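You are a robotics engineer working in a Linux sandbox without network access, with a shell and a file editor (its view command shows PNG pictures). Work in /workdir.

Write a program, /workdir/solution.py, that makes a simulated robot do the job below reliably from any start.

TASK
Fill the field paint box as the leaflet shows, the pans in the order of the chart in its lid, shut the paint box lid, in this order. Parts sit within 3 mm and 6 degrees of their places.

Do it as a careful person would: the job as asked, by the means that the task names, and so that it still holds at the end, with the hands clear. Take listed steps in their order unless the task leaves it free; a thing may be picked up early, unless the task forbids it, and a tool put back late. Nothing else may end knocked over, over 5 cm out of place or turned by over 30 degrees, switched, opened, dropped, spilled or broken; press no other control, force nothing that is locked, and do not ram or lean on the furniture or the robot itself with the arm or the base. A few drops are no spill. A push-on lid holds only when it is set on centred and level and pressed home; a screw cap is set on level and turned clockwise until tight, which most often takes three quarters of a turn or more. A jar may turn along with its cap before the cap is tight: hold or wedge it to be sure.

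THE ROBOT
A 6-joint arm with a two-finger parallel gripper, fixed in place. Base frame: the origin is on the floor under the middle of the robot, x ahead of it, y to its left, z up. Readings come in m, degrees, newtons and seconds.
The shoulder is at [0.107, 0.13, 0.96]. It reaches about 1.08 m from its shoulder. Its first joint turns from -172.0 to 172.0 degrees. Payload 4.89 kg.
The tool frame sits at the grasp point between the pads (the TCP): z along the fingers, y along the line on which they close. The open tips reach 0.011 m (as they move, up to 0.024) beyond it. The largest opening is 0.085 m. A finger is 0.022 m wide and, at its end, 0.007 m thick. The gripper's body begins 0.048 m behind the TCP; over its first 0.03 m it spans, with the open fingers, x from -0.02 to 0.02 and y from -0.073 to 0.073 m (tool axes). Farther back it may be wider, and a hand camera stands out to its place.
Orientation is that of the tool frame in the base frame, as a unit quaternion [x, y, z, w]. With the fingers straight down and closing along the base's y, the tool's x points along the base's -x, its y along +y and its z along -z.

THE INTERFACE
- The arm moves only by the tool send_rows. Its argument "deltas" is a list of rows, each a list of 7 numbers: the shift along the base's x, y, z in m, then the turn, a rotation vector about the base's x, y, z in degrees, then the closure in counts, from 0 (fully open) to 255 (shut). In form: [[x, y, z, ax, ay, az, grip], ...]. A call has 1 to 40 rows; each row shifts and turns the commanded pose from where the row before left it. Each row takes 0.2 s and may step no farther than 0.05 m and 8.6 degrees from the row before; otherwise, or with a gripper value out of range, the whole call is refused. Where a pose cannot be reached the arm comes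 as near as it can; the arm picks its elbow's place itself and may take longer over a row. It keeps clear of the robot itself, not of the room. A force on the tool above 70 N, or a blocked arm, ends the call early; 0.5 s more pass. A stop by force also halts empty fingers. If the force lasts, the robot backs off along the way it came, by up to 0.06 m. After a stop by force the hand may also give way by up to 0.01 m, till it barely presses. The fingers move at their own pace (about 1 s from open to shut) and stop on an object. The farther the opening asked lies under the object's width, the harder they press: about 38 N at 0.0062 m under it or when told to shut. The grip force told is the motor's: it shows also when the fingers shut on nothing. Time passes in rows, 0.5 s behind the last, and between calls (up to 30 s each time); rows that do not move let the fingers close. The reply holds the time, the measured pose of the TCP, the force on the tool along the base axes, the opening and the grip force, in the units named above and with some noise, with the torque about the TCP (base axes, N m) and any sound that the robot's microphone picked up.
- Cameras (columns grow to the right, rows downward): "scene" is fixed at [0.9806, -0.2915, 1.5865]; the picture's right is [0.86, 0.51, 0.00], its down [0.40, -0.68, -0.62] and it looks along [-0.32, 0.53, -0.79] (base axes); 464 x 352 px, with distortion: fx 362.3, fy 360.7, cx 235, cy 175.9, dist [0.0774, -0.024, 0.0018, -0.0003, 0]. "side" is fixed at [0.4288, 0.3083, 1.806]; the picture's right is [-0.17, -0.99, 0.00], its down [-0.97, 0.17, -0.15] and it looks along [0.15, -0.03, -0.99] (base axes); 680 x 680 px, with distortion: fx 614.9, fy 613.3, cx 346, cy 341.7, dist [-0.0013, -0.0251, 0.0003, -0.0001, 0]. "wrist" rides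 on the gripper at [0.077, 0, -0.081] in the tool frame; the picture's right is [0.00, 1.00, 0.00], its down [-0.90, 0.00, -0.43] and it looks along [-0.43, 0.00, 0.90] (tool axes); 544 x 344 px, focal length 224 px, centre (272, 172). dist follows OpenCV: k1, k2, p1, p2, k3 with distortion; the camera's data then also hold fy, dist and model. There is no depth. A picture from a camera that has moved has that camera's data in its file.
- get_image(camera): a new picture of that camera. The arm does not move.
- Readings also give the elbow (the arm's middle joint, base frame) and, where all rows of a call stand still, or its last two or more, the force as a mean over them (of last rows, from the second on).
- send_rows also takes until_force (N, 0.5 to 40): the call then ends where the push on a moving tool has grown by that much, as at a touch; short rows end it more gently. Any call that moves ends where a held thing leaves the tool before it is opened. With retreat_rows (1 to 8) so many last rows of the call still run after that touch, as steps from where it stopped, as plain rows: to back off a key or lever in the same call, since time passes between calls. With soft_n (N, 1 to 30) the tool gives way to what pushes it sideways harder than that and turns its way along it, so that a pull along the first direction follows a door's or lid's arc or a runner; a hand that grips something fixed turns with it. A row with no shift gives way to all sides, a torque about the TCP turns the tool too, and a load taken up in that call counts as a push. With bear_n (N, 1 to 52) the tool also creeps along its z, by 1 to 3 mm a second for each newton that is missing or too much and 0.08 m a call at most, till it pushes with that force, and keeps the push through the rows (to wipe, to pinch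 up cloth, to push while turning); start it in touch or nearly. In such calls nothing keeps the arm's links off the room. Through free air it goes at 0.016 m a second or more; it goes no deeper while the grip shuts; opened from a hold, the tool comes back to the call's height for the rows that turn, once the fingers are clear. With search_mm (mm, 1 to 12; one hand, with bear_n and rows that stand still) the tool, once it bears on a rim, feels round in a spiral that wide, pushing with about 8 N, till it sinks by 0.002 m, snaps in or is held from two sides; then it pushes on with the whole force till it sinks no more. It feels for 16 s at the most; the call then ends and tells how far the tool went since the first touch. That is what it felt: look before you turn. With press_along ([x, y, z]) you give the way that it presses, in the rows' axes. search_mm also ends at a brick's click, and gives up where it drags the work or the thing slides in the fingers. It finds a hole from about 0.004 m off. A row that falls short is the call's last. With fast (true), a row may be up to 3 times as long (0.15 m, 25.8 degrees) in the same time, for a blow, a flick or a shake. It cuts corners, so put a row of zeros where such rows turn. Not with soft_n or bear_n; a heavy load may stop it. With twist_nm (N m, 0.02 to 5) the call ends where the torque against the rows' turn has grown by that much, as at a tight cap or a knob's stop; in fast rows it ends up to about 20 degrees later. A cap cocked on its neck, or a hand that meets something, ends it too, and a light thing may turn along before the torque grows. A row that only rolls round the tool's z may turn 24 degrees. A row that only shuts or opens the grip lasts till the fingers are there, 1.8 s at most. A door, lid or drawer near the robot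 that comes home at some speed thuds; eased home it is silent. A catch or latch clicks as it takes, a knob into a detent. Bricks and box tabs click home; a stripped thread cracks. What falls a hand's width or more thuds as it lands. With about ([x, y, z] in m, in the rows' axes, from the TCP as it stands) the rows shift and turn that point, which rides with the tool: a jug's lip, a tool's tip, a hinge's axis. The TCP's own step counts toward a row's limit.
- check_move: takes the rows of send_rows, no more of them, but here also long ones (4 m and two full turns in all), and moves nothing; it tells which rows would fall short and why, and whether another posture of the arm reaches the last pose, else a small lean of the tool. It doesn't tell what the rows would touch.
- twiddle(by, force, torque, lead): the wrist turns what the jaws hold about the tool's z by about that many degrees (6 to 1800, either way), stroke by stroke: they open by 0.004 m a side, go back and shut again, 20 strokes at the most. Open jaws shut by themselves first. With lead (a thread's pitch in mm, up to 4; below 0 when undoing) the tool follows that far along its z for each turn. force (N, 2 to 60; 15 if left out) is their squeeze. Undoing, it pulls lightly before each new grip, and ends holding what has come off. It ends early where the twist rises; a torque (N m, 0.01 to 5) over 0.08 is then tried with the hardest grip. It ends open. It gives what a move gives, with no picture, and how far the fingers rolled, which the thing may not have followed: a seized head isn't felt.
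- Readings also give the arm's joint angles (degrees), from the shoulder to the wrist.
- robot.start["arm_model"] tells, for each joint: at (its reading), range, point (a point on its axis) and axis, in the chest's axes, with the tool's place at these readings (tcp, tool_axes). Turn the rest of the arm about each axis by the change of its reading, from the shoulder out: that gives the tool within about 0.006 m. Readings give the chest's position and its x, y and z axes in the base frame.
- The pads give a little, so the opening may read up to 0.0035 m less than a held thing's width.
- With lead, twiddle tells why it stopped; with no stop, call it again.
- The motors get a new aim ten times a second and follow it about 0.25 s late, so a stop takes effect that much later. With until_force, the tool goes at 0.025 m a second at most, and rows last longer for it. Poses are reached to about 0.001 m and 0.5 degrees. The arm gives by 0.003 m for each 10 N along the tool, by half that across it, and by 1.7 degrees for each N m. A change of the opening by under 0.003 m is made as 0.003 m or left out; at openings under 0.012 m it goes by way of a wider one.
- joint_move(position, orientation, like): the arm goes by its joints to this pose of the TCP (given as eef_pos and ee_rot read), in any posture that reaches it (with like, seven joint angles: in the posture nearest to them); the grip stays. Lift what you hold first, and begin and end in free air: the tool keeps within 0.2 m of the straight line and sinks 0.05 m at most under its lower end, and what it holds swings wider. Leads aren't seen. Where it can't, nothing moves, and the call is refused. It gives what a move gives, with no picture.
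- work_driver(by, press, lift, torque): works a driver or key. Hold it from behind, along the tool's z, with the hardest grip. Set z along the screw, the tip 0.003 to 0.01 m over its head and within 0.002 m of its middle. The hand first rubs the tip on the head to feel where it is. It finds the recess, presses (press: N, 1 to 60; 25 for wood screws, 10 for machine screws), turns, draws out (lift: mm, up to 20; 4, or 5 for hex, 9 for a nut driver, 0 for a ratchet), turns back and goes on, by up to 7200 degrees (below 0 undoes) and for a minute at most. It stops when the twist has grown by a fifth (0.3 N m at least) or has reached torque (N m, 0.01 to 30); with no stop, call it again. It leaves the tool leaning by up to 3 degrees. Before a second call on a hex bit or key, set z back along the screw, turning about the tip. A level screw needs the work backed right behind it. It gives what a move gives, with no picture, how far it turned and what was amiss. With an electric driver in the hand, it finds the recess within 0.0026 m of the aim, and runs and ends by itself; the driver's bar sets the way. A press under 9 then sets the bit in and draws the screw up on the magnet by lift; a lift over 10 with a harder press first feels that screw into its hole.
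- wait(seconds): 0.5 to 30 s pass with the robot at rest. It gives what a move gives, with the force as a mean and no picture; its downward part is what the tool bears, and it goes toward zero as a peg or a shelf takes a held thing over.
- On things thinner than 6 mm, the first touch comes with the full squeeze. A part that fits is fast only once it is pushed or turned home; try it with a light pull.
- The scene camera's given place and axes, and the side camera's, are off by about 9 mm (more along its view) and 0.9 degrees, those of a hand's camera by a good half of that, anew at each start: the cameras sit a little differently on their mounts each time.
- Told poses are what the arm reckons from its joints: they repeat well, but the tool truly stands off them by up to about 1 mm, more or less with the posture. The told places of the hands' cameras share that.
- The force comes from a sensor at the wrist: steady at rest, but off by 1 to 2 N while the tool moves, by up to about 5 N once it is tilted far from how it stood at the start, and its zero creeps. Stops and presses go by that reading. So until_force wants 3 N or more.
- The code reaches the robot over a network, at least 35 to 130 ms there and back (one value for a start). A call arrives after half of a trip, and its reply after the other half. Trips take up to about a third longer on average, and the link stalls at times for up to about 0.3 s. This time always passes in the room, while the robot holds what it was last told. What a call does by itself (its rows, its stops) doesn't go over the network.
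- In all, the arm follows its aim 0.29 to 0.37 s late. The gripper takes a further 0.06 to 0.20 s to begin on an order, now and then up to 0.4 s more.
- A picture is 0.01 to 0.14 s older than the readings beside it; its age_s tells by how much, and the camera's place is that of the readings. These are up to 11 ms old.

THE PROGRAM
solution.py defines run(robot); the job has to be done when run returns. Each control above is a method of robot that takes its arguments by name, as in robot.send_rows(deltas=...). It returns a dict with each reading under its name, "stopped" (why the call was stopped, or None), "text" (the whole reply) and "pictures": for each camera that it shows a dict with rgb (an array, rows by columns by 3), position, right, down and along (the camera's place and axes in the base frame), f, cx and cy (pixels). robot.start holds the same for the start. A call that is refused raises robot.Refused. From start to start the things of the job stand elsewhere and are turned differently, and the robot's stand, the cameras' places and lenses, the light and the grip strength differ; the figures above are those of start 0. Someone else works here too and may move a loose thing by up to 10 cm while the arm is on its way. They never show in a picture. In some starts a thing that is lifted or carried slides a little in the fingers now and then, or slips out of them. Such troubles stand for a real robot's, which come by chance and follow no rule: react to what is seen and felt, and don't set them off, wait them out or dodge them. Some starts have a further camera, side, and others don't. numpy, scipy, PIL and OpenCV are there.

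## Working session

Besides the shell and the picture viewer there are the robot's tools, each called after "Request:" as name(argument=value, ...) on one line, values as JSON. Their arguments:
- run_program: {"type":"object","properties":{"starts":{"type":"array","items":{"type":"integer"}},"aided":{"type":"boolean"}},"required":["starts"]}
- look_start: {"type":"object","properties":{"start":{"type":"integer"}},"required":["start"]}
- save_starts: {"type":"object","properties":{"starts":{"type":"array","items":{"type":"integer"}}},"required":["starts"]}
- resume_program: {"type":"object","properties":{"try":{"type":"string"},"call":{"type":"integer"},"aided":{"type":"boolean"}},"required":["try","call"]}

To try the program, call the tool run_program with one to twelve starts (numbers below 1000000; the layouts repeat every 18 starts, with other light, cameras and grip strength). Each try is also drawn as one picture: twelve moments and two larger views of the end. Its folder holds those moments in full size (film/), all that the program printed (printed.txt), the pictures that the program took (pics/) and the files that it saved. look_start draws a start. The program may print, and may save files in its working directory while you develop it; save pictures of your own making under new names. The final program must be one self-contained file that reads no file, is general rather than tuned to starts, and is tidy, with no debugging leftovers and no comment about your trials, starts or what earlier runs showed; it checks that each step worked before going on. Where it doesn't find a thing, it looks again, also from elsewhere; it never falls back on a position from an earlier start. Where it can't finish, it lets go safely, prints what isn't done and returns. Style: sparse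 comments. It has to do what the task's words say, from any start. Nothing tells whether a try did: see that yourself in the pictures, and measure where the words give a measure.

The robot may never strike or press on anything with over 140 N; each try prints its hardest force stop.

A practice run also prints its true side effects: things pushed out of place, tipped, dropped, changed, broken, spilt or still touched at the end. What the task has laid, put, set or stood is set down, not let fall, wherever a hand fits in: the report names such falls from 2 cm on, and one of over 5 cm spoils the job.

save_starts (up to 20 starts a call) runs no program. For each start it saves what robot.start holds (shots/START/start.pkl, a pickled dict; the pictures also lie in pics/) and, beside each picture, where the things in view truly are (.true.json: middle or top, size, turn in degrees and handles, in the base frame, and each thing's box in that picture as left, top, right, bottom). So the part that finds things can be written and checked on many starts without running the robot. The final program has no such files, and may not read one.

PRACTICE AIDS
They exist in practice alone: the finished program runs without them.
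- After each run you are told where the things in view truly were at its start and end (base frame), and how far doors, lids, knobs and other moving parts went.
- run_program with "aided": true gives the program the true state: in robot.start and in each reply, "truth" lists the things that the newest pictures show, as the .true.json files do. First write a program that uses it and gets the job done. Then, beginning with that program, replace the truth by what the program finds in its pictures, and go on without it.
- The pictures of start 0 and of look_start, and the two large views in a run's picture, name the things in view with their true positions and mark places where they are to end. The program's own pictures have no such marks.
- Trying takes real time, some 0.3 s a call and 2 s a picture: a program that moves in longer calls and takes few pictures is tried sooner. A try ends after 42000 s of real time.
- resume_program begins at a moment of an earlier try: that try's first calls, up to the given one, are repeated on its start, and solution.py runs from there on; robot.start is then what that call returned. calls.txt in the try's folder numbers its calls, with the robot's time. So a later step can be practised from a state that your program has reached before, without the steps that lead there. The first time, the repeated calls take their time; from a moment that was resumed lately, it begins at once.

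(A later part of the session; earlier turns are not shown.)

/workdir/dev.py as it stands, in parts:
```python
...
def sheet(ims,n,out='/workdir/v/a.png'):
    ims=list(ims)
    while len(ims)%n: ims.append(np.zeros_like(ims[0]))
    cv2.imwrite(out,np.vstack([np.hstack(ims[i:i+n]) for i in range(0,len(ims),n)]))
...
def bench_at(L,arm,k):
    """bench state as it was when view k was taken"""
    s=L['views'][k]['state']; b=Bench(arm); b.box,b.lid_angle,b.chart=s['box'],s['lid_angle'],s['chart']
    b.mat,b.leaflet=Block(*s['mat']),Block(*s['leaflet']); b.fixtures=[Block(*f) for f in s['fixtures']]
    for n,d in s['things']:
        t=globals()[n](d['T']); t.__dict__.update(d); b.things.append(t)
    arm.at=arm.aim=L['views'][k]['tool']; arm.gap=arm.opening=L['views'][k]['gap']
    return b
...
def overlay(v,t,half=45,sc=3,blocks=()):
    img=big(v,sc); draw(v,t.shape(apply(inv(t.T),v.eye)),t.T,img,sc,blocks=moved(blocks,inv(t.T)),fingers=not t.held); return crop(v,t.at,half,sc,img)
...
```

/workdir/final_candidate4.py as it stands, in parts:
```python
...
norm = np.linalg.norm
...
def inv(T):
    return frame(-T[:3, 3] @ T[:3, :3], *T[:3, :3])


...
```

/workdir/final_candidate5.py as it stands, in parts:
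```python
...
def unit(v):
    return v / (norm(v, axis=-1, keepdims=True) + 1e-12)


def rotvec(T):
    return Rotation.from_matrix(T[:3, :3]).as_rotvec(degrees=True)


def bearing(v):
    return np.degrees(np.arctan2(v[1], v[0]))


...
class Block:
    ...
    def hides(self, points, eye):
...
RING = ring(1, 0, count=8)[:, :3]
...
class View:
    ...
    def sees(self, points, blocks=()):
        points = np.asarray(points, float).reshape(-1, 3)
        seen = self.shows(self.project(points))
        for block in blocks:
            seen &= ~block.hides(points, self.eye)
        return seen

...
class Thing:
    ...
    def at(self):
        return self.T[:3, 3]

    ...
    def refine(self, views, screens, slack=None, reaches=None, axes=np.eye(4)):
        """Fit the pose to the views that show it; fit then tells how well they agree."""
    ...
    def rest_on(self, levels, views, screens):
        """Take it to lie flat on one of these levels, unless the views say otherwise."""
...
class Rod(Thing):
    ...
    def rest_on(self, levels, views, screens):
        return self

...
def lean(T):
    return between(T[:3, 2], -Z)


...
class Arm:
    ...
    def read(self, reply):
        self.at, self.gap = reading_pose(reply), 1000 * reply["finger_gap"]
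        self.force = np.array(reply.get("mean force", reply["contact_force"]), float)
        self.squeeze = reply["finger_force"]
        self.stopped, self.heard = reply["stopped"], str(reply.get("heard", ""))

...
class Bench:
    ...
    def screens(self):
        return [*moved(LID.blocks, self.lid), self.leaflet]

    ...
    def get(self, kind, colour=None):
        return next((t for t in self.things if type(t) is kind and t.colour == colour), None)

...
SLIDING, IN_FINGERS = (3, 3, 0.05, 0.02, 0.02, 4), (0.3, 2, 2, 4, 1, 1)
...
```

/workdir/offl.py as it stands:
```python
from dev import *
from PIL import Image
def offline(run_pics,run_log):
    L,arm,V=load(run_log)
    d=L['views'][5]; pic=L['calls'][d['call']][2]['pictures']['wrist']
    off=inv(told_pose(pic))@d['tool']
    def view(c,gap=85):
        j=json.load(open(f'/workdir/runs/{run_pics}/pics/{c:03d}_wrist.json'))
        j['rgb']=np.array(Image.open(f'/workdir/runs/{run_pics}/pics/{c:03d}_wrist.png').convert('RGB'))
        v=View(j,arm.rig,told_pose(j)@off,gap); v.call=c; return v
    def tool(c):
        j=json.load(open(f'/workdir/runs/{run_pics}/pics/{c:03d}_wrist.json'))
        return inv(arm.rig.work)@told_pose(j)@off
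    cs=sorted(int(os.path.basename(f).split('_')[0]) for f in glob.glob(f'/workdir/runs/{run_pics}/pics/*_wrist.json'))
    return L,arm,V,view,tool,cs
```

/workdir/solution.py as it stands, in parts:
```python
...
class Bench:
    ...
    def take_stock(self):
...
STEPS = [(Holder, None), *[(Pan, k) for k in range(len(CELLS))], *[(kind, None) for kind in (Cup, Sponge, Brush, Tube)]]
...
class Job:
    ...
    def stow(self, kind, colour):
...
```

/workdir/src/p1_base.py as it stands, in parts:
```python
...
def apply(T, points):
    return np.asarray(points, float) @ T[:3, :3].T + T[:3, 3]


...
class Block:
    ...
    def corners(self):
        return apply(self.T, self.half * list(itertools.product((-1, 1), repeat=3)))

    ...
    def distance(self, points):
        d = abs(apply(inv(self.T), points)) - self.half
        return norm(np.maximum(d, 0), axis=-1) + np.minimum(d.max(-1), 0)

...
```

```bash
cd /workdir && cat build.sh devsrc/exp6.py; sed -n 1,80p dev.py; ls runs | tail -45 | tr '\n' ' '
```

```text
#!/bin/bash
# build.sh            -> final solution.py (log lines stripped)
# build.sh dev [main] -> with recorder (and another run())
cd /workdir
if [ "$1" = dev ]; then shift; cat src/p*.py > solution.py; for m in "$@"; do cat devsrc/$m.py >> solution.py; done; cat devsrc/rec.py >> solution.py
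else cat src/p*.py | grep -vE '^\s*log\(' > solution.py; fi
python -c "import ast;ast.parse(open('solution.py').read())"; wc -l solution.py


# ---- dev experiment: stop after the check and a first repair
def _work(self):
    self.bench.take_stock()
    self.fill()
    log("CHECK")
    self.check_box()
    log("LEFT", [name_of(*s) for s in self.steps_left()])
    for step in self.steps_left()[:1]:
        self.stow(*step)


Job.work = _work
import glob,os,pickle,json,re,sys,time
for f in sorted(glob.glob('/workdir/src/p*.py')): exec(compile(open(f).read(),f,'exec'))
def log(*a): print(*a) if VERBOSE else None
VERBOSE=False
np.set_printoptions(precision=2,suppress=True,linewidth=160)
def start(i): return pickle.load(open(f'/workdir/shots/{i}/start.pkl','rb'))
def truth(i):
    out=[]
    for f in sorted(glob.glob(f'/workdir/shots/{i%18}/pics/*.true.json')):
        for t in json.load(open(f))['things']:
            if not any(t['name']==o['name'] and t['centre']==o['centre'] for o in out): out.append(t)
    return out
def true_work(i):
    h=[t for t in truth(i) if t['name']=='pan holder'][0]
    return flat(1000*h['centre'][0],1000*h['centre'][1],751,h['yaw'])@shift(235.4,-119.9,0)
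def big(view,sc): return cv2.resize(view.rgb[:,:,::-1],None,fx=sc,fy=sc,interpolation=cv2.INTER_CUBIC)
def draw(view,shape,T,img,sc,col=(0,255,0),blocks=(),fingers=True):
    Tc=inv(view.pose)@T; s=Sighting(view,shape,Tc,2,blocks,fingers)
    for u,ok in zip(view.pixels(apply(Tc,s.points)),s.agrees(Tc)):
        cv2.circle(img,tuple(np.int32((u+0.5)*sc)),1,col if ok>0.3 else (0,0,255),-1)
def sheet(ims,n,out='/workdir/v/a.png'):
    ims=list(ims)
    while len(ims)%n: ims.append(np.zeros_like(ims[0]))
    cv2.imwrite(out,np.vstack([np.hstack(ims[i:i+n]) for i in range(0,len(ims),n)]))
def crop(view,centre,half=40,sc=3,img=None):
    u=view.project(centre); img=big(view,sc) if img is None else img
    return cv2.getRectSubPix(img,(2*half*sc,2*half*sc),tuple(map(float,(u+0.5)*sc)))
class FakeRobot:
    def __init__(s,st): s.start=st
def start_view(i):
    s=start(i); arm=Arm(FakeRobot(s))
    return arm,View(s['pictures']['wrist'],arm.rig,arm.at,arm.gap)
def last(i,k=-1): return sorted(glob.glob(f'/workdir/runs/*_start{i}/log.pkl'))[k]
def load(path,final=True):
    L=pickle.load(open(path if str(path).endswith('.pkl') else f'/workdir/runs/{path}/log.pkl','rb'))
    arm=Arm(FakeRobot(L['start'])); rig=arm.rig
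    if final: rig.work,rig.mount,rig.light=L['work'],L['mount'],L.get('light',rig.light)
    class Lazy:
        kept={}
        def __len__(s): return len(L['views'])
        def __getitem__(s,k):
            if isinstance(k,slice): return [s[i] for i in range(len(s))[k]]
            if k>=len(s): raise IndexError
            if k not in s.kept:
                if len(s.kept)>60: s.kept.clear()
                d=L['views'][k]; v=View(L['calls'][d['call']][2]['pictures']['wrist'],rig,d['tool'],d['gap']); v.tag=d['tag']; v.index=k; v.call=d['call']+1; s.kept[k]=v
            return s.kept[k]
    return L,arm,Lazy()
COL={0:'007_start0',**{i:f'008_start{i}' for i in (1,2,5,8,10,11,13)}}
def tpos(arm,t): return apply(inv(arm.rig.work),1000*np.array(t['centre']))
def tyaw(arm,t): return wrap(t['yaw']-rotvec(arm.rig.work)[2])
def recal(r):
    L,arm,V=load(r); b=Bench(arm)
    b.lid_angle=calibrate(arm.rig,[v for v in V if v.tag=='cal'])
    for v in V: v.update()
    return L,arm,V,b
def cached(r):
    f=f'/tmp/cal_{r}.pkl'
    if not os.path.exists(f):
        L,arm,V,b=recal(r); pickle.dump((arm.rig.work,arm.rig.mount,arm.rig.light,b.lid_angle),open(f,'wb'))
    L,arm,V=load(r); b=Bench(arm)
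    arm.rig.work,arm.rig.mount,arm.rig.light,b.lid_angle=pickle.load(open(f,'rb'))
    for v in V: v.update()
    return L,arm,V,b
NAMES={'pan holder':Holder,'water cup':Cup,'small sponge':Sponge,'travel brush':Brush,'gouache tube':Tube,'paint pan':Pan}
def describe(arm,L,t):
    c=[u for u in L['things'] if NAMES[u['name']] is type(t)]
    s=f"{t.name[-6:]} {t.at.round(1)} fit {t.fit:.2f} n{t.seen} {'L' if t.level else '-'} tilt {between(t.T[:3,2],Z):.0f}"
    if c:
        u=min(c,key=lambda u:norm(tpos(arm,u)-t.at)); e=t.at+(9*Z if type(t) is Holder else 0)-tpos(arm,u)
        return s+f" | err {e.round(1)} {wrap(bearing(t.T[:3,0])-tyaw(arm,u),360 if type(t) in(Tube,Brush) else 180):.1f} true tilt {u['tilt']}",norm(e),u
    return s,0,None

def bench_at(L,arm,k):
    """bench state as it was when view k was taken"""
    s=L['views'][k]['state']; b=Bench(arm); b.box,b.lid_angle,b.chart=s['box'],s['lid_angle'],s['chart']
    b.mat,b.leaflet=Block(*s['mat']),Block(*s['leaflet']); b.fixtures=[Block(*f) for f in s['fixtures']]
    for n,d in s['things']:
        t=globals()[n](d['T']); t.__dict__.update(d); b.things.append(t)
    arm.at=arm.aim=L['views'][k]['tool']; arm.gap=arm.opening=L['views'][k]['gap']
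030_start1015 030_start1016 030_start1017 030_start1018 030_start1027 031_start1019 031_start1020 031_start1021 031_start1022 031_start1023 031_start1024 031_start1025 031_start1026 031_start1028 031_start1029 031_start1030 031_start1031 032_start1019 032_start1026 033_start1019 033_start1026 034_start1033 034_start1034 034_start1035 034_start1036 034_start1037 034_start1038 034_start1039 034_start1040 034_start1041 034_start1042 034_start1043 034_start1044 035_start1032 035_start1045 035_start1046 035_start1047 035_start1048 035_start1049 035_start1055 035_start1057 035_start1058 035_start1060 035_start1061 035_start1062 
```

```bash
cd /workdir && cat > devsrc/exp7.py <<'EOF'


# ---- dev experiment: only the first steps
def _work(self):
    self.bench.take_stock()
    for step in STEPS[:4]:
        self.stow(*step)


Job.work = _work
EOF
./build.sh dev exp7
```

```text
2465 solution.py
```

Request:
run_program(starts=[1032])

```text
start 1032: the program ran to its end; ended at 405 s after 183 calls; force stops 0; side effects: none; picture: runs/036_start1032/film.png
truly, at the start (base frame, m): pan holder middle [0.578, 0.549, 0.768], turned -45.0 degrees; paint pan middle [0.455, 0.658, 0.746], turned -60.0 degrees; paint pan middle [0.754, 0.069, 0.757], turned -45.0 degrees; paint pan middle [0.771, 0.412, 0.757], turned 49.0 degrees; paint pan middle [0.623, 0.183, 0.757], turned 4.0 degrees; paint pan middle [1.001, 0.081, 0.746], turned 156.0 degrees; paint pan middle [0.499, 0.421, 0.757], turned -134.0 degrees; paint pan middle [0.705, 0.021, 0.75], turned -160.0 degrees; paint pan middle [0.316, 0.5, 0.746], turned -109.0 degrees; paint pan middle [0.823, 0.366, 0.757], turned 100.0 degrees; paint pan middle [0.691, 0.51, 0.757], turned -57.0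 degrees; paint pan middle [0.425, 0.457, 0.757], turned -128.0 degrees; paint pan middle [0.913, 0.144, 0.757], turned -118.0 degrees; travel brush middle [0.931, 0.238, 0.762], turned -45.0 degrees; gouache tube middle [0.835, 0.214, 0.757], turned -45.0 degrees; small sponge middle [0.889, -0.002, 0.748], turned 111.0 degrees
truly, at the end (base frame, m): pan holder middle [0.651, 0.323, 0.764], turned -45.0 degrees; paint pan middle [0.625, 0.391, 0.764], turned -45.0 degrees; paint pan middle [0.644, 0.372, 0.764], turned -45.0 degrees; paint pan middle [0.663, 0.353, 0.764], turned 135.0 degrees; paint pan middle [0.623, 0.183, 0.757], turned 4.0 degrees; paint pan middle [1.001, 0.081, 0.746], turned 156.0 degrees; paint pan middle [0.499, 0.421, 0.757], turned -134.0 degrees; paint pan middle [0.751, 0.066, 0.757], turned -135.0 degrees; paint pan middle [0.316, 0.5, 0.746], turned -109.0 degrees; paint pan middle [0.823, 0.366, 0.757], turned 100.0 degrees; paint pan middle [0.691, 0.51, 0.757], turned -57.0 degrees; paint pan middle [0.425, 0.457, 0.757], turned -128.0 degrees; paint pan middle [0.913, 0.144, 0.757], turned -118.0 degrees; travel brush middle [0.931, 0.238, 0.762], turned -45.0 degrees; gouache tube middle [0.835, 0.214, 0.757], turned -45.0 degrees; small sponge middle [0.889, -0.002, 0.748], turned 111.0 degrees
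Not done: paint pan 4, paint pan 5, paint pan 6, paint pan 7, paint pan 8, paint pan 9, paint pan 10, paint pan 11, paint pan 12, water cup, sponge, brush, paint tube, shutting the lid.
cpu 76 calls 183 views 56
```

```bash
cd /workdir && ./build.sh; grep -nE "==|plan|pregrasp|TROUBLE|stock" runs/036_start1032/log.txt | cut -c1-200; sed -n 80,120p dev.py; sed -n 280,425p src/p4_things.py
```

```text
2334 solution.py
1:c40 v18 == pan holder None (None [-235.0 119.1 8.1] 0.96 2 False 0.24)
2:c40 v18 plan pan holder None 0.24 4.00 20.00 False
3:c43 v19 pregrasp 0.98 [0.1 -0.0 0.0] [-0.0 0.0 -0.0]
15:c64 v24 == paint pan 0 (0 [-398.7 109.0 -5.0] 1.00 2 True 0.00)
16:c64 v24 plan paint pan 0 0.00 30 46 False
17:c67 v25 pregrasp 1.00 [0.2 0.1 0.0] [0.0 0.0 -0.1]
31:c89 v30 == paint pan 1 (1 [230.6 -95.1 6.0] 1.00 2 True 0.00)
32:c89 v30 plan paint pan 1 0.00 30 46 False
33:c92 v31 pregrasp 1.00 [-0.5 0.1 0.0] [-0.0 0.0 -0.2]
46:c113 v36 == paint pan 2 (None [229.2 -164.4 -1.0] 1.00 2 True 90.00)
47:c113 v36 plan paint pan None 50.00 30.00 46.00 [230.0 -100.0 6.0]
48:c116 v37 pregrasp 1.00 [-0.1 0.2 0.0] [0.0 -0.0 0.7]
56:c133 v41 == paint pan 2 (6 [229.9 -99.5 6.0] 1.00 2 True 0.00)
57:c144 v46 == paint pan 2 (2 [-1.0 159.3 6.0] 1.00 2 True 0.00)
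58:c144 v46 plan paint pan 2 25.00 35.64 51.64 [200.0 -10.0 6.0]
59:c148 v47 pregrasp 1.00 [0.3 -0.4 0.0] [-0.0 -0.0 -0.4]
67:c166 v51 == paint pan 2 (2 [200.3 -8.9 6.0] 0.99 2 True 0.00)
68:c166 v51 plan paint pan 2 0.00 30 46 False
69:c169 v52 pregrasp 1.00 [-0.3 0.5 0.0] [0.0 -0.0 -0.2]
    arm.at=arm.aim=L['views'][k]['tool']; arm.gap=arm.opening=L['views'][k]['gap']
    return b
def calls(L,arm,a,b):
    for c in range(a,b+1):
        n,kw,r=L['calls'][c-1]
        if n!='send_rows': print(c,n); continue
        P=inv(arm.rig.work)@reading_pose(r); d=np.array(kw['deltas'])
        print(c,len(d),'d',(inv(arm.rig.work)[:3,:3]@d[:,:3].sum(0)*1000).round(1),'g',int(d[-1,6]),'p',P[:3,3].round(1),'F',np.round(r.get('mean force',r['contact_force']),1),'gap',round(r['finger_gap']*1000,1),r['finger_force'],r['stopped'] or '',r['text'][r['text'].find('sound'):][:40] if 'sound' in r['text'] else '')
def overlay(v,t,half=45,sc=3,blocks=()):
    img=big(v,sc); draw(v,t.shape(apply(inv(t.T),v.eye)),t.T,img,sc,blocks=moved(blocks,inv(t.T)),fingers=not t.held); return crop(v,t.at,half,sc,img)
def truth_bench(i):
    """bench from the saved truth; tilted things are taken as level"""
    arm=Arm(FakeRobot(start(i))); arm.rig.work=true_work(i); b=Bench(arm); b.mat=Block.span((-340,340),(-141,200),(-11,0)); b.leaflet=leaflet_block(shift(y=280),(-250,250))
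    for u in truth(i):
        k=NAMES[u['name']]; p=tpos(arm,u); t=k(flat(*p-(9*Z if k is Holder else 0),tyaw(arm,u))); t.u=u; t.fit=1; b.things.append(t)
        if k is Pan: t.colour=len([x for x in b.things if type(x) is Pan])-1; t.colour%=12
    return arm,b

    @classmethod
    def guesses(cls, view, top, levels):
        for at, yaw in blobs(top["red"] > 132, (42, 68), (6, 20)):
            for z in (*levels(at), 5.5):
                T = flat(*view.on_level(view.project(at), z + cls.rise)[0], yaw)
                ends = [apply(T, [(s * x, y, 2) for x in range(33, 78, 4) for y in (-2, 0, 2, 9, -9)]) for s in (1, -1)]
                ends = [np.log(view.colours(e).min(1) + 3).reshape(-1, 5) for e in ends]
                shine = [np.median(e[:, :3].max(1) - e[:, 3:].mean(1)) for e in ends]
                yield cls(T @ turn(Z, 180 * (shine[1] > shine[0])) @ shift(27.7))


class Tube(Rod):
    """Its cap lies towards +x."""

    name, half, rise, squeeze = "paint tube", np.array([35.5, 8.5, 7.0]), 6.0, 2.5
    waists, crest, lead = [(10, 14.0), (27, 12.6)], np.array([0, 0, 6.8]), 1.4
    slack, reaches, sure = (6, 6, 5, 20, 20, 8), (6, 4, 3, 2), 0.6
    alike = [np.eye(4), turn(X, 180)]
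    solids = [Block.span((-35.5, -5), (-8.5, 8.5), (-4, 4))]
    solids += [Block(shift(15) @ turn(X, a), (20.5, 6.5, 2.7)) for a in range(0, 180, 45)]
    place = shift(62.5, -60.2, BOX_FLOOR + rise)

    def shape(self, eye):
        dark = 0 if self.in_box else -1
        return rod_shape([(-35.3, 8.7, 1, 1), (-19.8, 8.2, 3, dark), (18.4, 6.4, 6.4, 1), (21, 6.3, 6.3, dark),
                          (35.6, 6.3, 6.3, 0)], eye)

    def check(self, views, screens):
        view = min(views, key=lambda v: norm(v.eye - self.eye))
        tail, body, cap = (np.median(view.colours(apply(self.T, [(x + d, 0, 0) for d in (-3, 0, 3)])), 0)
                           for x in (-28, 0, 28))
        return body[2] > 1.3 * body[0] and tail.min() > 2 * max(body.min(), cap.min())

    def loose_grips(self):
        lengthwise = itertools.product((90, -90), range(-90, 91, 10), (4, 2, 0), (0, 5, -5, 10, -10, 12, -12))
        return super().loose_grips() + [
            grip_at(turn(Z, side) @ FROM_ABOVE, 2 * self.half[0], pitch, depth, offset, 35 + abs(offset) - depth)
            for side, pitch, depth, offset in lengthwise]

    @classmethod
    def guesses(cls, view, top, levels):
        blue = np.maximum(top["red"], top["yellow"] - 2)
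        for at, yaw in (b for limit in (86, 79) for b in blobs(blue < limit, (30, 58), (8, 24), 5)):
            for roll, z, end in itertools.product((0, 50, -50), levels(at), (0, 180)):
                centre = view.on_level(view.project(at), z + cls.rise)[0]
                yield cls(flat(*centre, yaw + end) @ turn(Y, -3) @ turn(X, roll))


class Pan(Thing):
    """Its paint lies towards +z. colour is its place in the chart, once its tone has been seen."""

    name, half, rise, sure = "paint pan", PAN_HALF, PAN_HALF[2], 0.72
    slack, reaches, drops = (4, 4, 4, 12, 12, 12), (3, 2, 2), (0.6, 1.2, 1.8, 2.4, 3.0, 3.6)
    entry = CELL_TOP - PLATE
    faces = [frame(PAN_HALF * n, u, np.cross(n, u), n) for n, u in ((Z, X), (-Z, X), (X, Z), (-X, Z), (Y, Z), (-Y, Z))]
    sizes = [abs(PAN_HALF @ abs(f[:3, :2])) for f in faces]
    rims = [np.vstack(outline(f, *s, step=2.2, trim=2)) for f, s in zip(faces, sizes)]
    paint = np.vstack(outline(faces[0], *sizes[0] - PAN_RIM - 0.1, bright=False, step=2.2, trim=2))
    hull = np.array([c - 0.5 * np.sign(c) * (1, 1, 0) * (c[2] < 0) for c in Block(np.eye(4), half).corners()])
    tone, skews, tremor = None, True, (0.5, 8.0)

    @property
    def upper_face(self):
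        return int(np.argmax([self.T[2, :3] @ f[:3, 2] + 0.35 * (i == 0) for i, f in enumerate(self.faces)]))

    def shape(self, eye):
        i = self.upper_face
        if self.held:
            # In the hand's shadow, the rim round the paint is too faint.
            rows = hull_edges(self.hull, eye, signed=False)
            return Shape([self.paint, rows[rows[:, 2] < self.half[2] - 0.1]] if eye[2] > 15 else [rows])
        return Shape([self.rims[i]] + [self.paint] * (i == 0), swells=i == 0)

    def lying(self):
        face = self.faces[self.upper_face]
        return swing(self.T[:3, :3] @ face[:3, 2], Z) @ attitude(self.T), norm(face[:3, 3])

    def view_cost(self, direction, earlier):
        cost = super().view_cost(direction, earlier)
        return cost + 60 * (1 - abs(direction @ self.T[:3, 2])) * (self.upper_face > 1)

    def face_colours(self, i, views, screens):
        """From each view of a face: the colour of its middle, of its rim and of what lies round it."""
        T, size = self.T @ self.faces[i], self.sizes[i]
        middle = apply(T, Block(np.eye(4), (*0.5 * size, 0)).skin(3))
        borders = [apply(T, np.vstack(outline(np.eye(4), *size + d))[:, :3]) for d in (-PAN_RIM / 2, 4)]
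        return [(np.median(v.colours(middle), 0), *[np.percentile(v.colours(b), 60, axis=0) for b in borders])
                for v in views if unit(v.eye - self.at) @ T[:3, 2] > 0.35 and v.sees(middle, screens).all()
                and norm(v.eye - self.at) < 1.5 * norm(self.eye - self.at)]

    def check(self, views, screens):
        i = self.upper_face
        seen = self.face_colours(i, views, screens)
        plain = [is_neutral(middle) and middle.min() > 0.85 * rim.min() for middle, rim, _ in seen]
        bright = [max(middle.min(), rim.min()) > 1.2 * ground.min() for middle, rim, ground in seen]
        if not seen or np.mean(bright) < 0.4 or (np.mean(plain) > 0.5) == (i == 0):
            return False
        if i == 0:
            self.tone = np.median([tone_of(middle, rim.max(), 0.035) for middle, rim, _ in seen], 0)
        elif i > 1:
            self.turn_to_paint(np.median([middle.mean() for middle, _, _ in seen]), views, screens)
        return True

    def turn_to_paint(self, white, views, screens):
        """On its side, tell the paint from the bottom by its stronger or darker colour."""
        signs = []
        for i in (0, 1):
            tones = [tone_of(middle, white, 0.01) for middle, _, _ in self.face_colours(i, views, screens)]
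            signs.append(np.median([max(norm(t[:2]) - 0.6, -1.15 - t[2]) for t in tones]) if tones else 0.0)
        if signs[1] > signs[0]:
            self.T = self.T @ turn(self.faces[self.upper_face][:3, 2], 180)

    @classmethod
    def guesses(cls, view, top, levels):
        guesses = []
        for quad in patches(view):
            centre = quad.mean(0)
            at = view.on_level(centre, GRID_HEIGHT)[0]
            v, u = np.int32((at[1::-1] - GRID[0, 0, 1::-1]) / GRID_STEP)
            if not (0 <= v < len(GRID) and 0 <= u < len(GRID[0]) and np.isfinite(top["white"][v, u])):
                continue
            middles = (quad + np.roll(quad, 1, 0)) / 2 - centre
            white = sample(view.channels["white"], [centre + middles * (1 + d / (norm(middles, axis=1) + 0.1))[:, None]
                                                    for d in (-2.5, 0.8, 1.6, 2.4, 3.2)])
            neutral, kinds = is_neutral(view.colours(at)[0]), []
            if not neutral or (white[1:].max(0) > 1.15 * white[0]).sum() >= 3:
                kinds += [(0, cls.sizes[0] - PAN_RIM / 2)]
            if neutral and (white[1:].min(0) < 0.8 * white[0]).sum() >= 3:
                kinds += [(i, cls.sizes[i]) for i in (1, 2, 4)]
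            for (i, size), z in itertools.product(kinds, {*levels(at), np.mean(levels(at))}):
                for misfit, T in face_poses(view, quad, size, z + 2 * norm(cls.faces[i][:3, 3])):
                    guesses.append((misfit, T @ inv(cls.faces[i])))
        return [cls(T) for _, T in sorted(guesses, key=lambda g: g[0])]

    def grips(self):
        return [grip_at(A @ FROM_ABOVE, 30, 0, -1.5) for A in self.alike]

    def faces_gripped(self):
        return super().faces_gripped() + [(turn(X, 90), 2 * self.half[2])]

    def restings(self):
        return [shift(z=norm(self.faces[i][:3, 3])) @ attitude(inv(self.faces[i])) for i in (0, 2, 3, 4, 5, 1)]


KINDS = (Holder, Sponge, Brush, Tube, Cup, Pan)
```

```bash
cd /workdir && cat > t_1032.py <<'EOF'
from offl import *
L,arm,V,view,tool,cs=offline('035_start1032','036_start1032')
b=bench_at(L,arm,46)
t=b.get(Pan,2); print(t.at,bearing(t.T[:3,0]),t.fit,t.level)
print('leaflet',b.leaflet.T[:3,3],b.leaflet.half)
ims=[]
for pre,cl in ((176,(168,170)),(192,(184,186)),(205,(198,200))):
    vs=[view(c,45) for c in cl]; u=copy.copy(t); u.refine(vs,b.screens()); print('close',u.at,u.fit,u.seen,rotvec(u.T)); u.rest_on([0.0],vs,b.screens()); print(' rest',u.at,u.fit,u.level,rotvec(u.T))
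    v=view(pre,46); print(' eye',v.eye,'tool',tool(pre)[:3,3],lean(tool(pre)),'sees',v.sees(u.at+0.5*u.half.max()*RING,b.screens()).mean(),[blk.hides(u.at[None],v.eye) for blk in b.screens()], 'upper',unit(v.eye-u.at)[2])
    a=copy.copy(u); a.refine([v],b.screens(),SLIDING); print(' pre',a.fit,a.seen,a.at-u.at)
    ims+= [overlay(v,u,45,5,b.screens()),overlay(v,a,45,5,b.screens())]
sheet(ims[:4],4)
EOF
timeout 300 python t_1032.py
```

```text
[ -0.94 159.43   6.04] -85.60629499063123 1.0 True
leaflet [103.19 421.45 111.56] [220.59  20.   155.  ]
close [ -1.39 156.99   6.35] 1.0 2 [ -1.95  -2.2  -85.46]
 rest [ -1.39 157.07   6.01] 1.0 True [ -0.    -0.   -85.42]
 eye [ -7.77 275.65  94.48] tool [ -2.56 171.92  40.24] 19.795762153676193 sees 0.375 [array([False]), array([False]), array([False]), array([False]), array([False]), array([ True])] upper 0.5974456432768431
 pre 0.0 0 [0. 0. 0.]
close [ -1.4  156.73   5.79] 1.0 2 [ -2.04  -2.29 -85.44]
 rest [ -1.44 157.16   6.01] 1.0 True [ -0.    -0.   -85.51]
 eye [ -8.35 275.38  95.18] tool [ -2.77 171.59  41.09] 19.88308838030196 sees 0.375 [array([False]), array([False]), array([False]), array([False]), array([False]), array([ True])] upper 0.6015530508253746
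 pre 0.0 0 [0. 0. 0.]
close [ -1.51 156.74   5.92] 1.0 2 [ -2.23  -1.96 -85.9 ]
 rest [ -1.51 157.07   6.01] 1.0 True [ -0.    -0.   -85.65]
 eye [ -8.13 275.15  94.19] tool [ -2.9  171.38  40.04] 19.858071708877237 sees 0.375 [array([False]), array([False]), array([False]), array([False]), array([False]), array([ True])] upper 0.5977369832785846
 pre 0.0 0 [0. 0. 0.]
```

```bash
cd /workdir && grep -n "def hides" -A16 src/p1_base.py; grep -n "class Block" -A22 src/p1_base.py; cat >> t_1032.py <<'EOF'
print(b.leaflet.T, b.leaflet.corners(), b.leaflet.distance(v.eye))
EOF
timeout 300 python t_1032.py | tail -14; grep -n "\.hides(" src/*.py
```

```text
120:    def hides(self, points, eye):
121-        back = inv(self.T)
122-        start = apply(back, points)
123-        way = unit(apply(back, eye) - start) + 1e-9
124-        a, b = (-self.half - start) / way, (self.half - start) / way
125-        enter, leave = np.minimum(a, b).max(1), np.maximum(a, b).min(1)
126-        return leave > np.maximum(enter, 0) + 0.6
127-
128-
129-def moved(blocks, T):
130-    return [b.moved(T) for b in blocks]
131-
132-
133-def lowest(blocks):
134-    return min(b.corners()[:, 2].min() for b in blocks)
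135-
136-
91:class Block:
92-    """A cuboid solid."""
93-
94-    def __init__(self, T, half):
95-        self.T, self.half = T, np.asarray(half, float)
96-
97-    @classmethod
98-    def span(cls, xs, ys, zs):
99-        low, high = np.sort([xs, ys, zs]).T
100-        return cls(shift(*(low + high) / 2), (high - low) / 2)
101-
102-    def moved(self, T):
103-        return Block(T @ self.T, self.half)
104-
105-    def grown(self, by):
106-        return Block(self.T, self.half + by)
107-
108-    def corners(self):
109-        return apply(self.T, self.half * list(itertools.product((-1, 1), repeat=3)))
110-
111-    def skin(self, step):
112-        ticks = [np.linspace(-h, h, int(np.ceil(2 * h / step)) + 1) for h in self.half]
113-        grid = np.stack(np.meshgrid(*ticks), -1).reshape(-1, 3)
 rest [ -1.51 157.07   6.01] 1.0 True [ -0.    -0.   -85.65]
 eye [ -8.13 275.15  94.19] tool [ -2.9  171.38  40.04] 19.858071708877237 sees 0.375 [array([False]), array([False]), array([False]), array([False]), array([False]), array([ True])] upper 0.5977369832785846
 pre 0.0 0 [0. 0. 0.]
[[  1.     0.01   0.01 103.19]
 [ -0.01   0.86   0.51 421.45]
 [  0.    -0.52   0.86 111.56]
 [  0.     0.     0.     1.  ]] [[-118.79  327.71  -11.  ]
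 [-116.46  487.35  254.72]
 [-118.29  361.99  -31.6 ]
 [-115.96  521.63  234.12]
 [ 322.35  321.27  -11.  ]
 [ 324.68  480.91  254.72]
 [ 322.85  355.55  -31.6 ]
 [ 325.18  515.19  234.12]] 97.83279705773717
src/p3_vision.py:86:            seen &= ~block.hides(points, self.eye)
src/p3_vision.py:111:            keep[keep] = ~block.hides(points[keep], eye)
src/p6_plan.py:175:            if not any(b.hides(target + 18 * RING, eye).any() for b in screens):
```

```bash
cd /workdir && python - <<'EOF'
p='src/p1_base.py'; s=open(p).read()
old='''        back = inv(self.T)
        start = apply(back, points)
        way = unit(apply(back, eye) - start) + 1e-9
        a, b = (-self.half - start) / way, (self.half - start) / way
        enter, leave = np.minimum(a, b).max(1), np.maximum(a, b).min(1)
        return leave > np.maximum(enter, 0) + 0.6
'''
new='''        back = inv(self.T)
        start = apply(back, points)
        sight = apply(back, eye) - start
        way = unit(sight) + 1e-9
        a, b = (-self.half - start) / way, (self.half - start) / way
        enter, leave = np.minimum(a, b).max(1), np.maximum(a, b).min(1)
        return np.minimum(leave, norm(sight, axis=1)) > np.maximum(enter, 0) + 0.6
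'''
assert s.count(old)==1; open(p,'w').write(s.replace(old,new))
EOF
timeout 300 python t_1032.py | grep -E "pre|eye"; cat src/p6_plan.py
```

```text
 eye [ -7.77 275.65  94.48] tool [ -2.56 171.92  40.24] 19.795762153676193 sees 1.0 [array([False]), array([False]), array([False]), array([False]), array([False]), array([False])] upper 0.5974456432768431
 pre 0.9883721 1 [-0.22 -0.26  0.02]
 eye [ -8.35 275.38  95.18] tool [ -2.77 171.59  41.09] 19.88308838030196 sees 1.0 [array([False]), array([False]), array([False]), array([False]), array([False]), array([False])] upper 0.6015530508253746
 pre 0.90697676 1 [ 0.01 -0.96  0.01]
 eye [ -8.13 275.15  94.19] tool [ -2.9  171.38  40.04] 19.858071708877237 sees 1.0 [array([False]), array([False]), array([False]), array([False]), array([False]), array([False])] upper 0.5977369832785846
 pre 0.9767442 1 [-0.06 -0.48  0.01]

# ---------------------------------------------------------------- planning

CARRY_HEIGHT, AMPLE, TIGHTEST = 30.0, 7.0, 0.3
SIDE, NEAR, BEHIND = 225.0, -30.0, 215.0
DETOURS = [[], [(0, -60)]] + [[(s * SIDE, y) for y in ys] for s in (-1, 1)
                              for ys in ([NEAR], [BEHIND], [NEAR, BEHIND], [BEHIND, NEAR])]


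class Planner:
    """Checks poses and routes against the blocks that obstacles() gives."""

    def __init__(self, arm, obstacles):
        self.arm, self.obstacles = arm, obstacles

    def room(self, poses, gap, load=(), skip=(), fingers=1.0, body=2.5):
        """For each pose, the least gap to an obstacle beyond the given margins."""
        poses, obstacles = np.reshape(poses, (-1, 4, 4)), self.obstacles(skip)
        links = self.arm.solve(poses)[3]
        gaps = [clearance(poses, [*finger_blocks(gap), *load], obstacles) - fingers,
                clearance(poses, HAND_BODY, obstacles) - body]
        gaps += [b.distance(links).min(1) - 72 for b in obstacles if b.half.max() > 60]
        return np.min(gaps, 0)

    def hover(self, T, height, gap, load=()):
        """T, raised until the fingers and their load are at that height or above."""
        return shift(z=max(0.0, height - lowest(moved([*finger_blocks(gap), *load], T)))) @ T

    def routes(self, start, goal, gap, load):
        for height, detour in itertools.product((CARRY_HEIGHT, 38, 60, 100, 175, 240), DETOURS):
            a, b = self.hover(start, height, gap, load), self.hover(goal, height, gap, load)
            places = np.array([a[:3, 3], *[(x, y, max(a[2, 3], b[2, 3])) for x, y in detour], b[:3, 3]])
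            legs = norm(np.diff(places, axis=0), axis=1)
            cost = legs.sum() + (8 if load else 1) * (a[2, 3] - start[2, 3] + b[2, 3] - goal[2, 3])
            turning = self.arm.glide([a, b])
            shares = np.cumsum(legs)[:-1] / max(legs.sum(), 1)
            for extra, parts in enumerate([shares, 0 * shares, 0 * shares + 1][:3 if detour else 1]):
                vias = [frame(p, *turning[min(int(k * len(turning)), len(turning) - 1), :3, :3].T) if k
                        else frame(p, *a[:3, :3].T) for p, k in zip(places[1:-1], parts)]
                yield cost + 20 * extra, [start, a, *[self.hover(v, height, gap, load) for v in vias], b, goal]
            if detour:
                vias = [frame(p, *a[:3, :3].T) for p in places[1:-1]]
                vias += [frame(p, *b[:3, :3].T) for p in places[-2:-1]]
                yield cost + 80, [start, a, *[self.hover(v, height, gap, load) for v in vias], b, goal]

    def within_reach(self, T):
        """T, drawn towards the robot as far as needed."""
        inwards = unit((apply(inv(self.arm.rig.work), self.arm.kinematics.shoulder) - T[:3, 3]) * (1, 1, 0))
        tries = np.array([shift(*d * inwards) @ T for d in range(0, 300, 10)])
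        return tries[np.argmax(self.arm.solve(tries)[0] < 0.99)]

    def route(self, start, goal, gap, load=(), skip=()):
        """Waypoints from start to goal, or None."""
        lifts = [shift(z=z) @ start for z in (0, 3, 6, 12, 24)]
        *rooms, at_goal = self.room([*lifts, goal], gap, load, skip, 0, 0)
        if min(max(rooms), at_goal) <= TIGHTEST:
            return None
        k = np.argmax(np.greater(rooms, TIGHTEST))
        hand = gap, load, skip, min(AMPLE, rooms[k] - 0.5, at_goal - 0.5)
        way = self.plain_route(lifts[k], goal, *hand)
        if way is None:
            out, into = self.escape(lifts[k], *hand), self.escape(goal, *hand)
            if out and into and len(out + into) > 2:
                way = self.plain_route(out[-1], into[-1], *hand)
                way = way and out[1:] + way + into[-2::-1]
        return way and [lifts[k]] * bool(k) + way

    def plain_route(self, start, goal, gap, load, skip, margin):
        """The shortest of the usual routes; away from its ends, it needs more than the margin."""
        def margins(poses):
            away = np.minimum(*[norm(poses[:, :3, 3] - T[:3, 3], axis=1) for T in (start, goal)])
            return np.clip(margin + 0.1 * (away - 30), margin, AMPLE)

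        for _, way in sorted(self.routes(start, goal, gap, load), key=lambda r: r[0]):
            way = [start, *map(self.within_reach, way[1:-1]), goal]
            way = [b for a, b in zip(way, way[1:-1]) if not np.allclose(a, b) and not np.allclose(b, goal)] + [goal]
            paths = (self.arm.glide([start, *way], *step) for step in ((50, 30), (8, 4)))
            if all(self.passes(poses, gap, load, skip, margins(poses)) for poses in paths):
                return way
        return None

    def escape(self, T, gap, load, skip, margin):
        """Waypoints from T, behind the lid or far out, to the open part of the mat; or None."""
        def remoteness(P):
            aside = max(0, BOX_X + 90 - abs(P[0, 3]))
            return aside + 0.5 * (P[1, 3] if aside < 30 else max(P[1, 3], 260))

        if T[1, 3] < BOX_Y:
            return [T]
        tip, steps = T @ shift(z=tip_reach(gap)), np.vstack([np.eye(6, dtype=int), -np.eye(6, dtype=int)])
        queue, ways = [(0.0, (0,) * 6)], {(0,) * 6: [T]}
        while queue and len(ways) < 9000:
            node = heapq.heappop(queue)[1]
            way = ways[node]
            if way[-1][1, 3] < BOX_Y:
                return self.straightened(way, gap, load, skip, margin)
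            nodes = [n for n in map(tuple, node + steps) if n not in ways and 0 <= n[2] < 4]
            if nodes:
                poses = np.array([shift(*tip[:3, 3]) @ twist(np.multiply(n, (8, 8, 6, 4, 4, 5))) @ attitude(tip)
                                  @ shift(z=-tip_reach(gap)) for n in nodes])
                rooms = np.where(self.arm.reaches(poses, STRETCHED), self.room(poses, gap, load, skip, 0, 0), -9)
                for n, P, room in zip(nodes, poses, rooms):
                    ways[n] = way + [P]
                    if room > margin + 0.3:
                        heapq.heappush(queue, (remoteness(P) - 2 * min(room, 10) + 0.3 * len(way), n))
        return None

    def straightened(self, way, gap, load, skip, margin):
        kept = [0]
        while kept[-1] < len(way) - 1:
            i = kept[-1]
            room = min(AMPLE, self.room(way[i:], gap, load, skip, 0, 0).min())
            kept.append(next((j for j in range(len(way) - 1, i + 1, -1) if self.passes(
                self.arm.glide([way[i], way[j]], 6, 3), gap, load, skip, max(margin, room - 0.5))), i + 1))
        return [way[i] for i in kept]

    def passes(self, poses, gap, load, skip, margin):
        stretch, _, roll, _ = self.arm.solve(poses)
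        return (stretch.max() < STRETCHED + 0.0005 and abs(roll).max() < ROLL_LIMIT + 4
                and (self.room(poses, gap, load, skip, 0, 0) > margin).all())

    def sweep_room(self, T, opening):
        """The room that the fingers have at T on their way to that opening."""
        gaps = np.linspace(self.arm.opening, opening, 7)
        return clearance(T[None], [b for gap in gaps for b in finger_blocks(gap)], self.obstacles())[0]

    def course(self, goal, opening):
        """The empty hand's waypoints before and after it changes to that opening; or None."""
        start, gap = self.arm.aimed, self.arm.opening
        spots = [] if opening == gap else [start, shift(z=15) @ start]
        spots.insert(1 if opening < gap else 0, goal)
        for room, spot in sorted(((self.sweep_room(T, opening), T) for T in spots), key=lambda s: -min(s[0], AMPLE)):
            if room > (TIGHTEST if spot is goal else 2):
                before = [] if spot is start else self.route(start, spot, gap)
                after = [] if spot is goal or before is None else self.route(spot, goal, opening)
                if before is not None and after is not None:
                    return before, after
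        return None

    def follow(self, way, gap, load=()):
        """Run along the waypoints, the slower the less room there is."""
        arm, poses = self.arm, []
        for leg in zip([arm.aimed, *way], way):
            pace = np.clip(self.room(arm.glide(leg, 8, 4), gap, load, (), 0, 0).min() / (1.5 * AMPLE), 0.2, 1)
            poses += [*arm.glide(leg, pace * (25 if load else 40), pace * 8), leg[1], leg[1]]
        if poses and not arm.send(poses):
            raise Trouble(f"a move was cut short ({arm.stopped})")

    def travel(self, goal, opening):
        """Bring the empty hand to goal and to that opening. Tells whether there was a way."""
        course = self.course(goal, opening)
        if course:
            self.follow(course[0], self.arm.opening)
            self.arm.grip(opening)
            self.follow(course[1], opening)
        return bool(course)

    def viewpoints(self, target, distance, gap, screens, wish):
        """Tool poses that show the target in the middle of the picture, best first.

        wish rates the directions from the target to the camera, lower being better.
        """
        arm, poses, costs = self.arm, [], []
        roll_now = arm.solve(arm.aimed)[2][0]
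        for yaw, pitch, far in itertools.product(range(0, 360, 15), (-20, -10, 0, 12, 24, 36), (1, 1.25, 1.6)):
            T = tool_pose((0, 0, 0), yaw, pitch)
            camera = T @ arm.rig.mount
            poses.append(shift(*target - far * distance * camera[:3, 2] - camera[:3, 3]) @ T)
            costs.append(0.7 * abs(pitch) + 90 * (far - 1) + wish(-camera[:3, 2]))
        poses = np.array(poses)
        costs = np.array(costs) + 0.08 * abs(arm.solve(poses)[2] - roll_now)
        order = [i for i in np.argsort(costs) if arm.reaches(poses[i], 0.985)[0]]
        for i in order:
            eye = (poses[i] @ arm.rig.mount)[:3, 3]
            if not any(b.hides(target + 18 * RING, eye).any() for b in screens):
                if self.room(poses[i], gap, fingers=10, body=10)[0] > 0:
                    yield poses[i]
```

```bash
cd /workdir && ./build.sh && cp solution.py final_candidate6.py && diff final_candidate5.py final_candidate6.py; cat offs.py lastviews.py
```

```text
2335 solution.py
123c123,124
<         way = unit(apply(back, eye) - start) + 1e-9
---
>         sight = apply(back, eye) - start
>         way = unit(sight) + 1e-9
126c127
<         return leave > np.maximum(enter, 0) + 0.6
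---
>         return np.minimum(leave, norm(sight, axis=1)) > np.maximum(enter, 0) + 0.6
"""stdin: start yaw  holder_x holder_y  brush_x brush_y  tube_x tube_y  sponge_x sponge_y [cup_x cup_y]  (mm, end); offsets relative to the holder's seat"""
import sys,numpy as np
S=dict(brush=(-44,-60.2),tube=(62.5,-60.2),sponge=(83.1,-17.8),cup=(83.1,42.4))
for l in sys.stdin:
    n,a,*v=l.split(); a=np.radians(float(a)); R=np.array([[np.cos(a),np.sin(a)],[-np.sin(a),np.cos(a)]]); v=np.array(v,float).reshape(-1,2)
    print(n,*[f"{k} {(e:=R@(p-v[0])+(-23.3,12.3)-S[k]).round(1)} |{np.linalg.norm(e):.1f}|" for k,p in zip(S,v[1:])])
import sys,glob,cv2,numpy as np
rows=[]
for d in sorted(glob.glob(f'runs/{sys.argv[1]}_start*')):
    fs=sorted(glob.glob(d+'/pics/*_wrist.png'),key=lambda f:int(f.split('/')[-1].split('_')[0]))
    ims=[cv2.imread(fs[-2])]; end=cv2.imread(sorted(glob.glob(d+'/film/*.png'))[-1])
    ims.append(cv2.resize(end,(int(end.shape[1]*344/end.shape[0]),344)))
    r=np.hstack(ims); cv2.putText(r,d.split('start')[1],(4,30),0,1.0,(0,255,255),2); rows.append(cv2.resize(r,(640,210),interpolation=cv2.INTER_AREA))
while len(rows)%3: rows.append(0*rows[0])
cv2.imwrite('v/a.png',np.vstack([np.hstack(rows[i:i+3]) for i in range(0,len(rows),3)]))
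```

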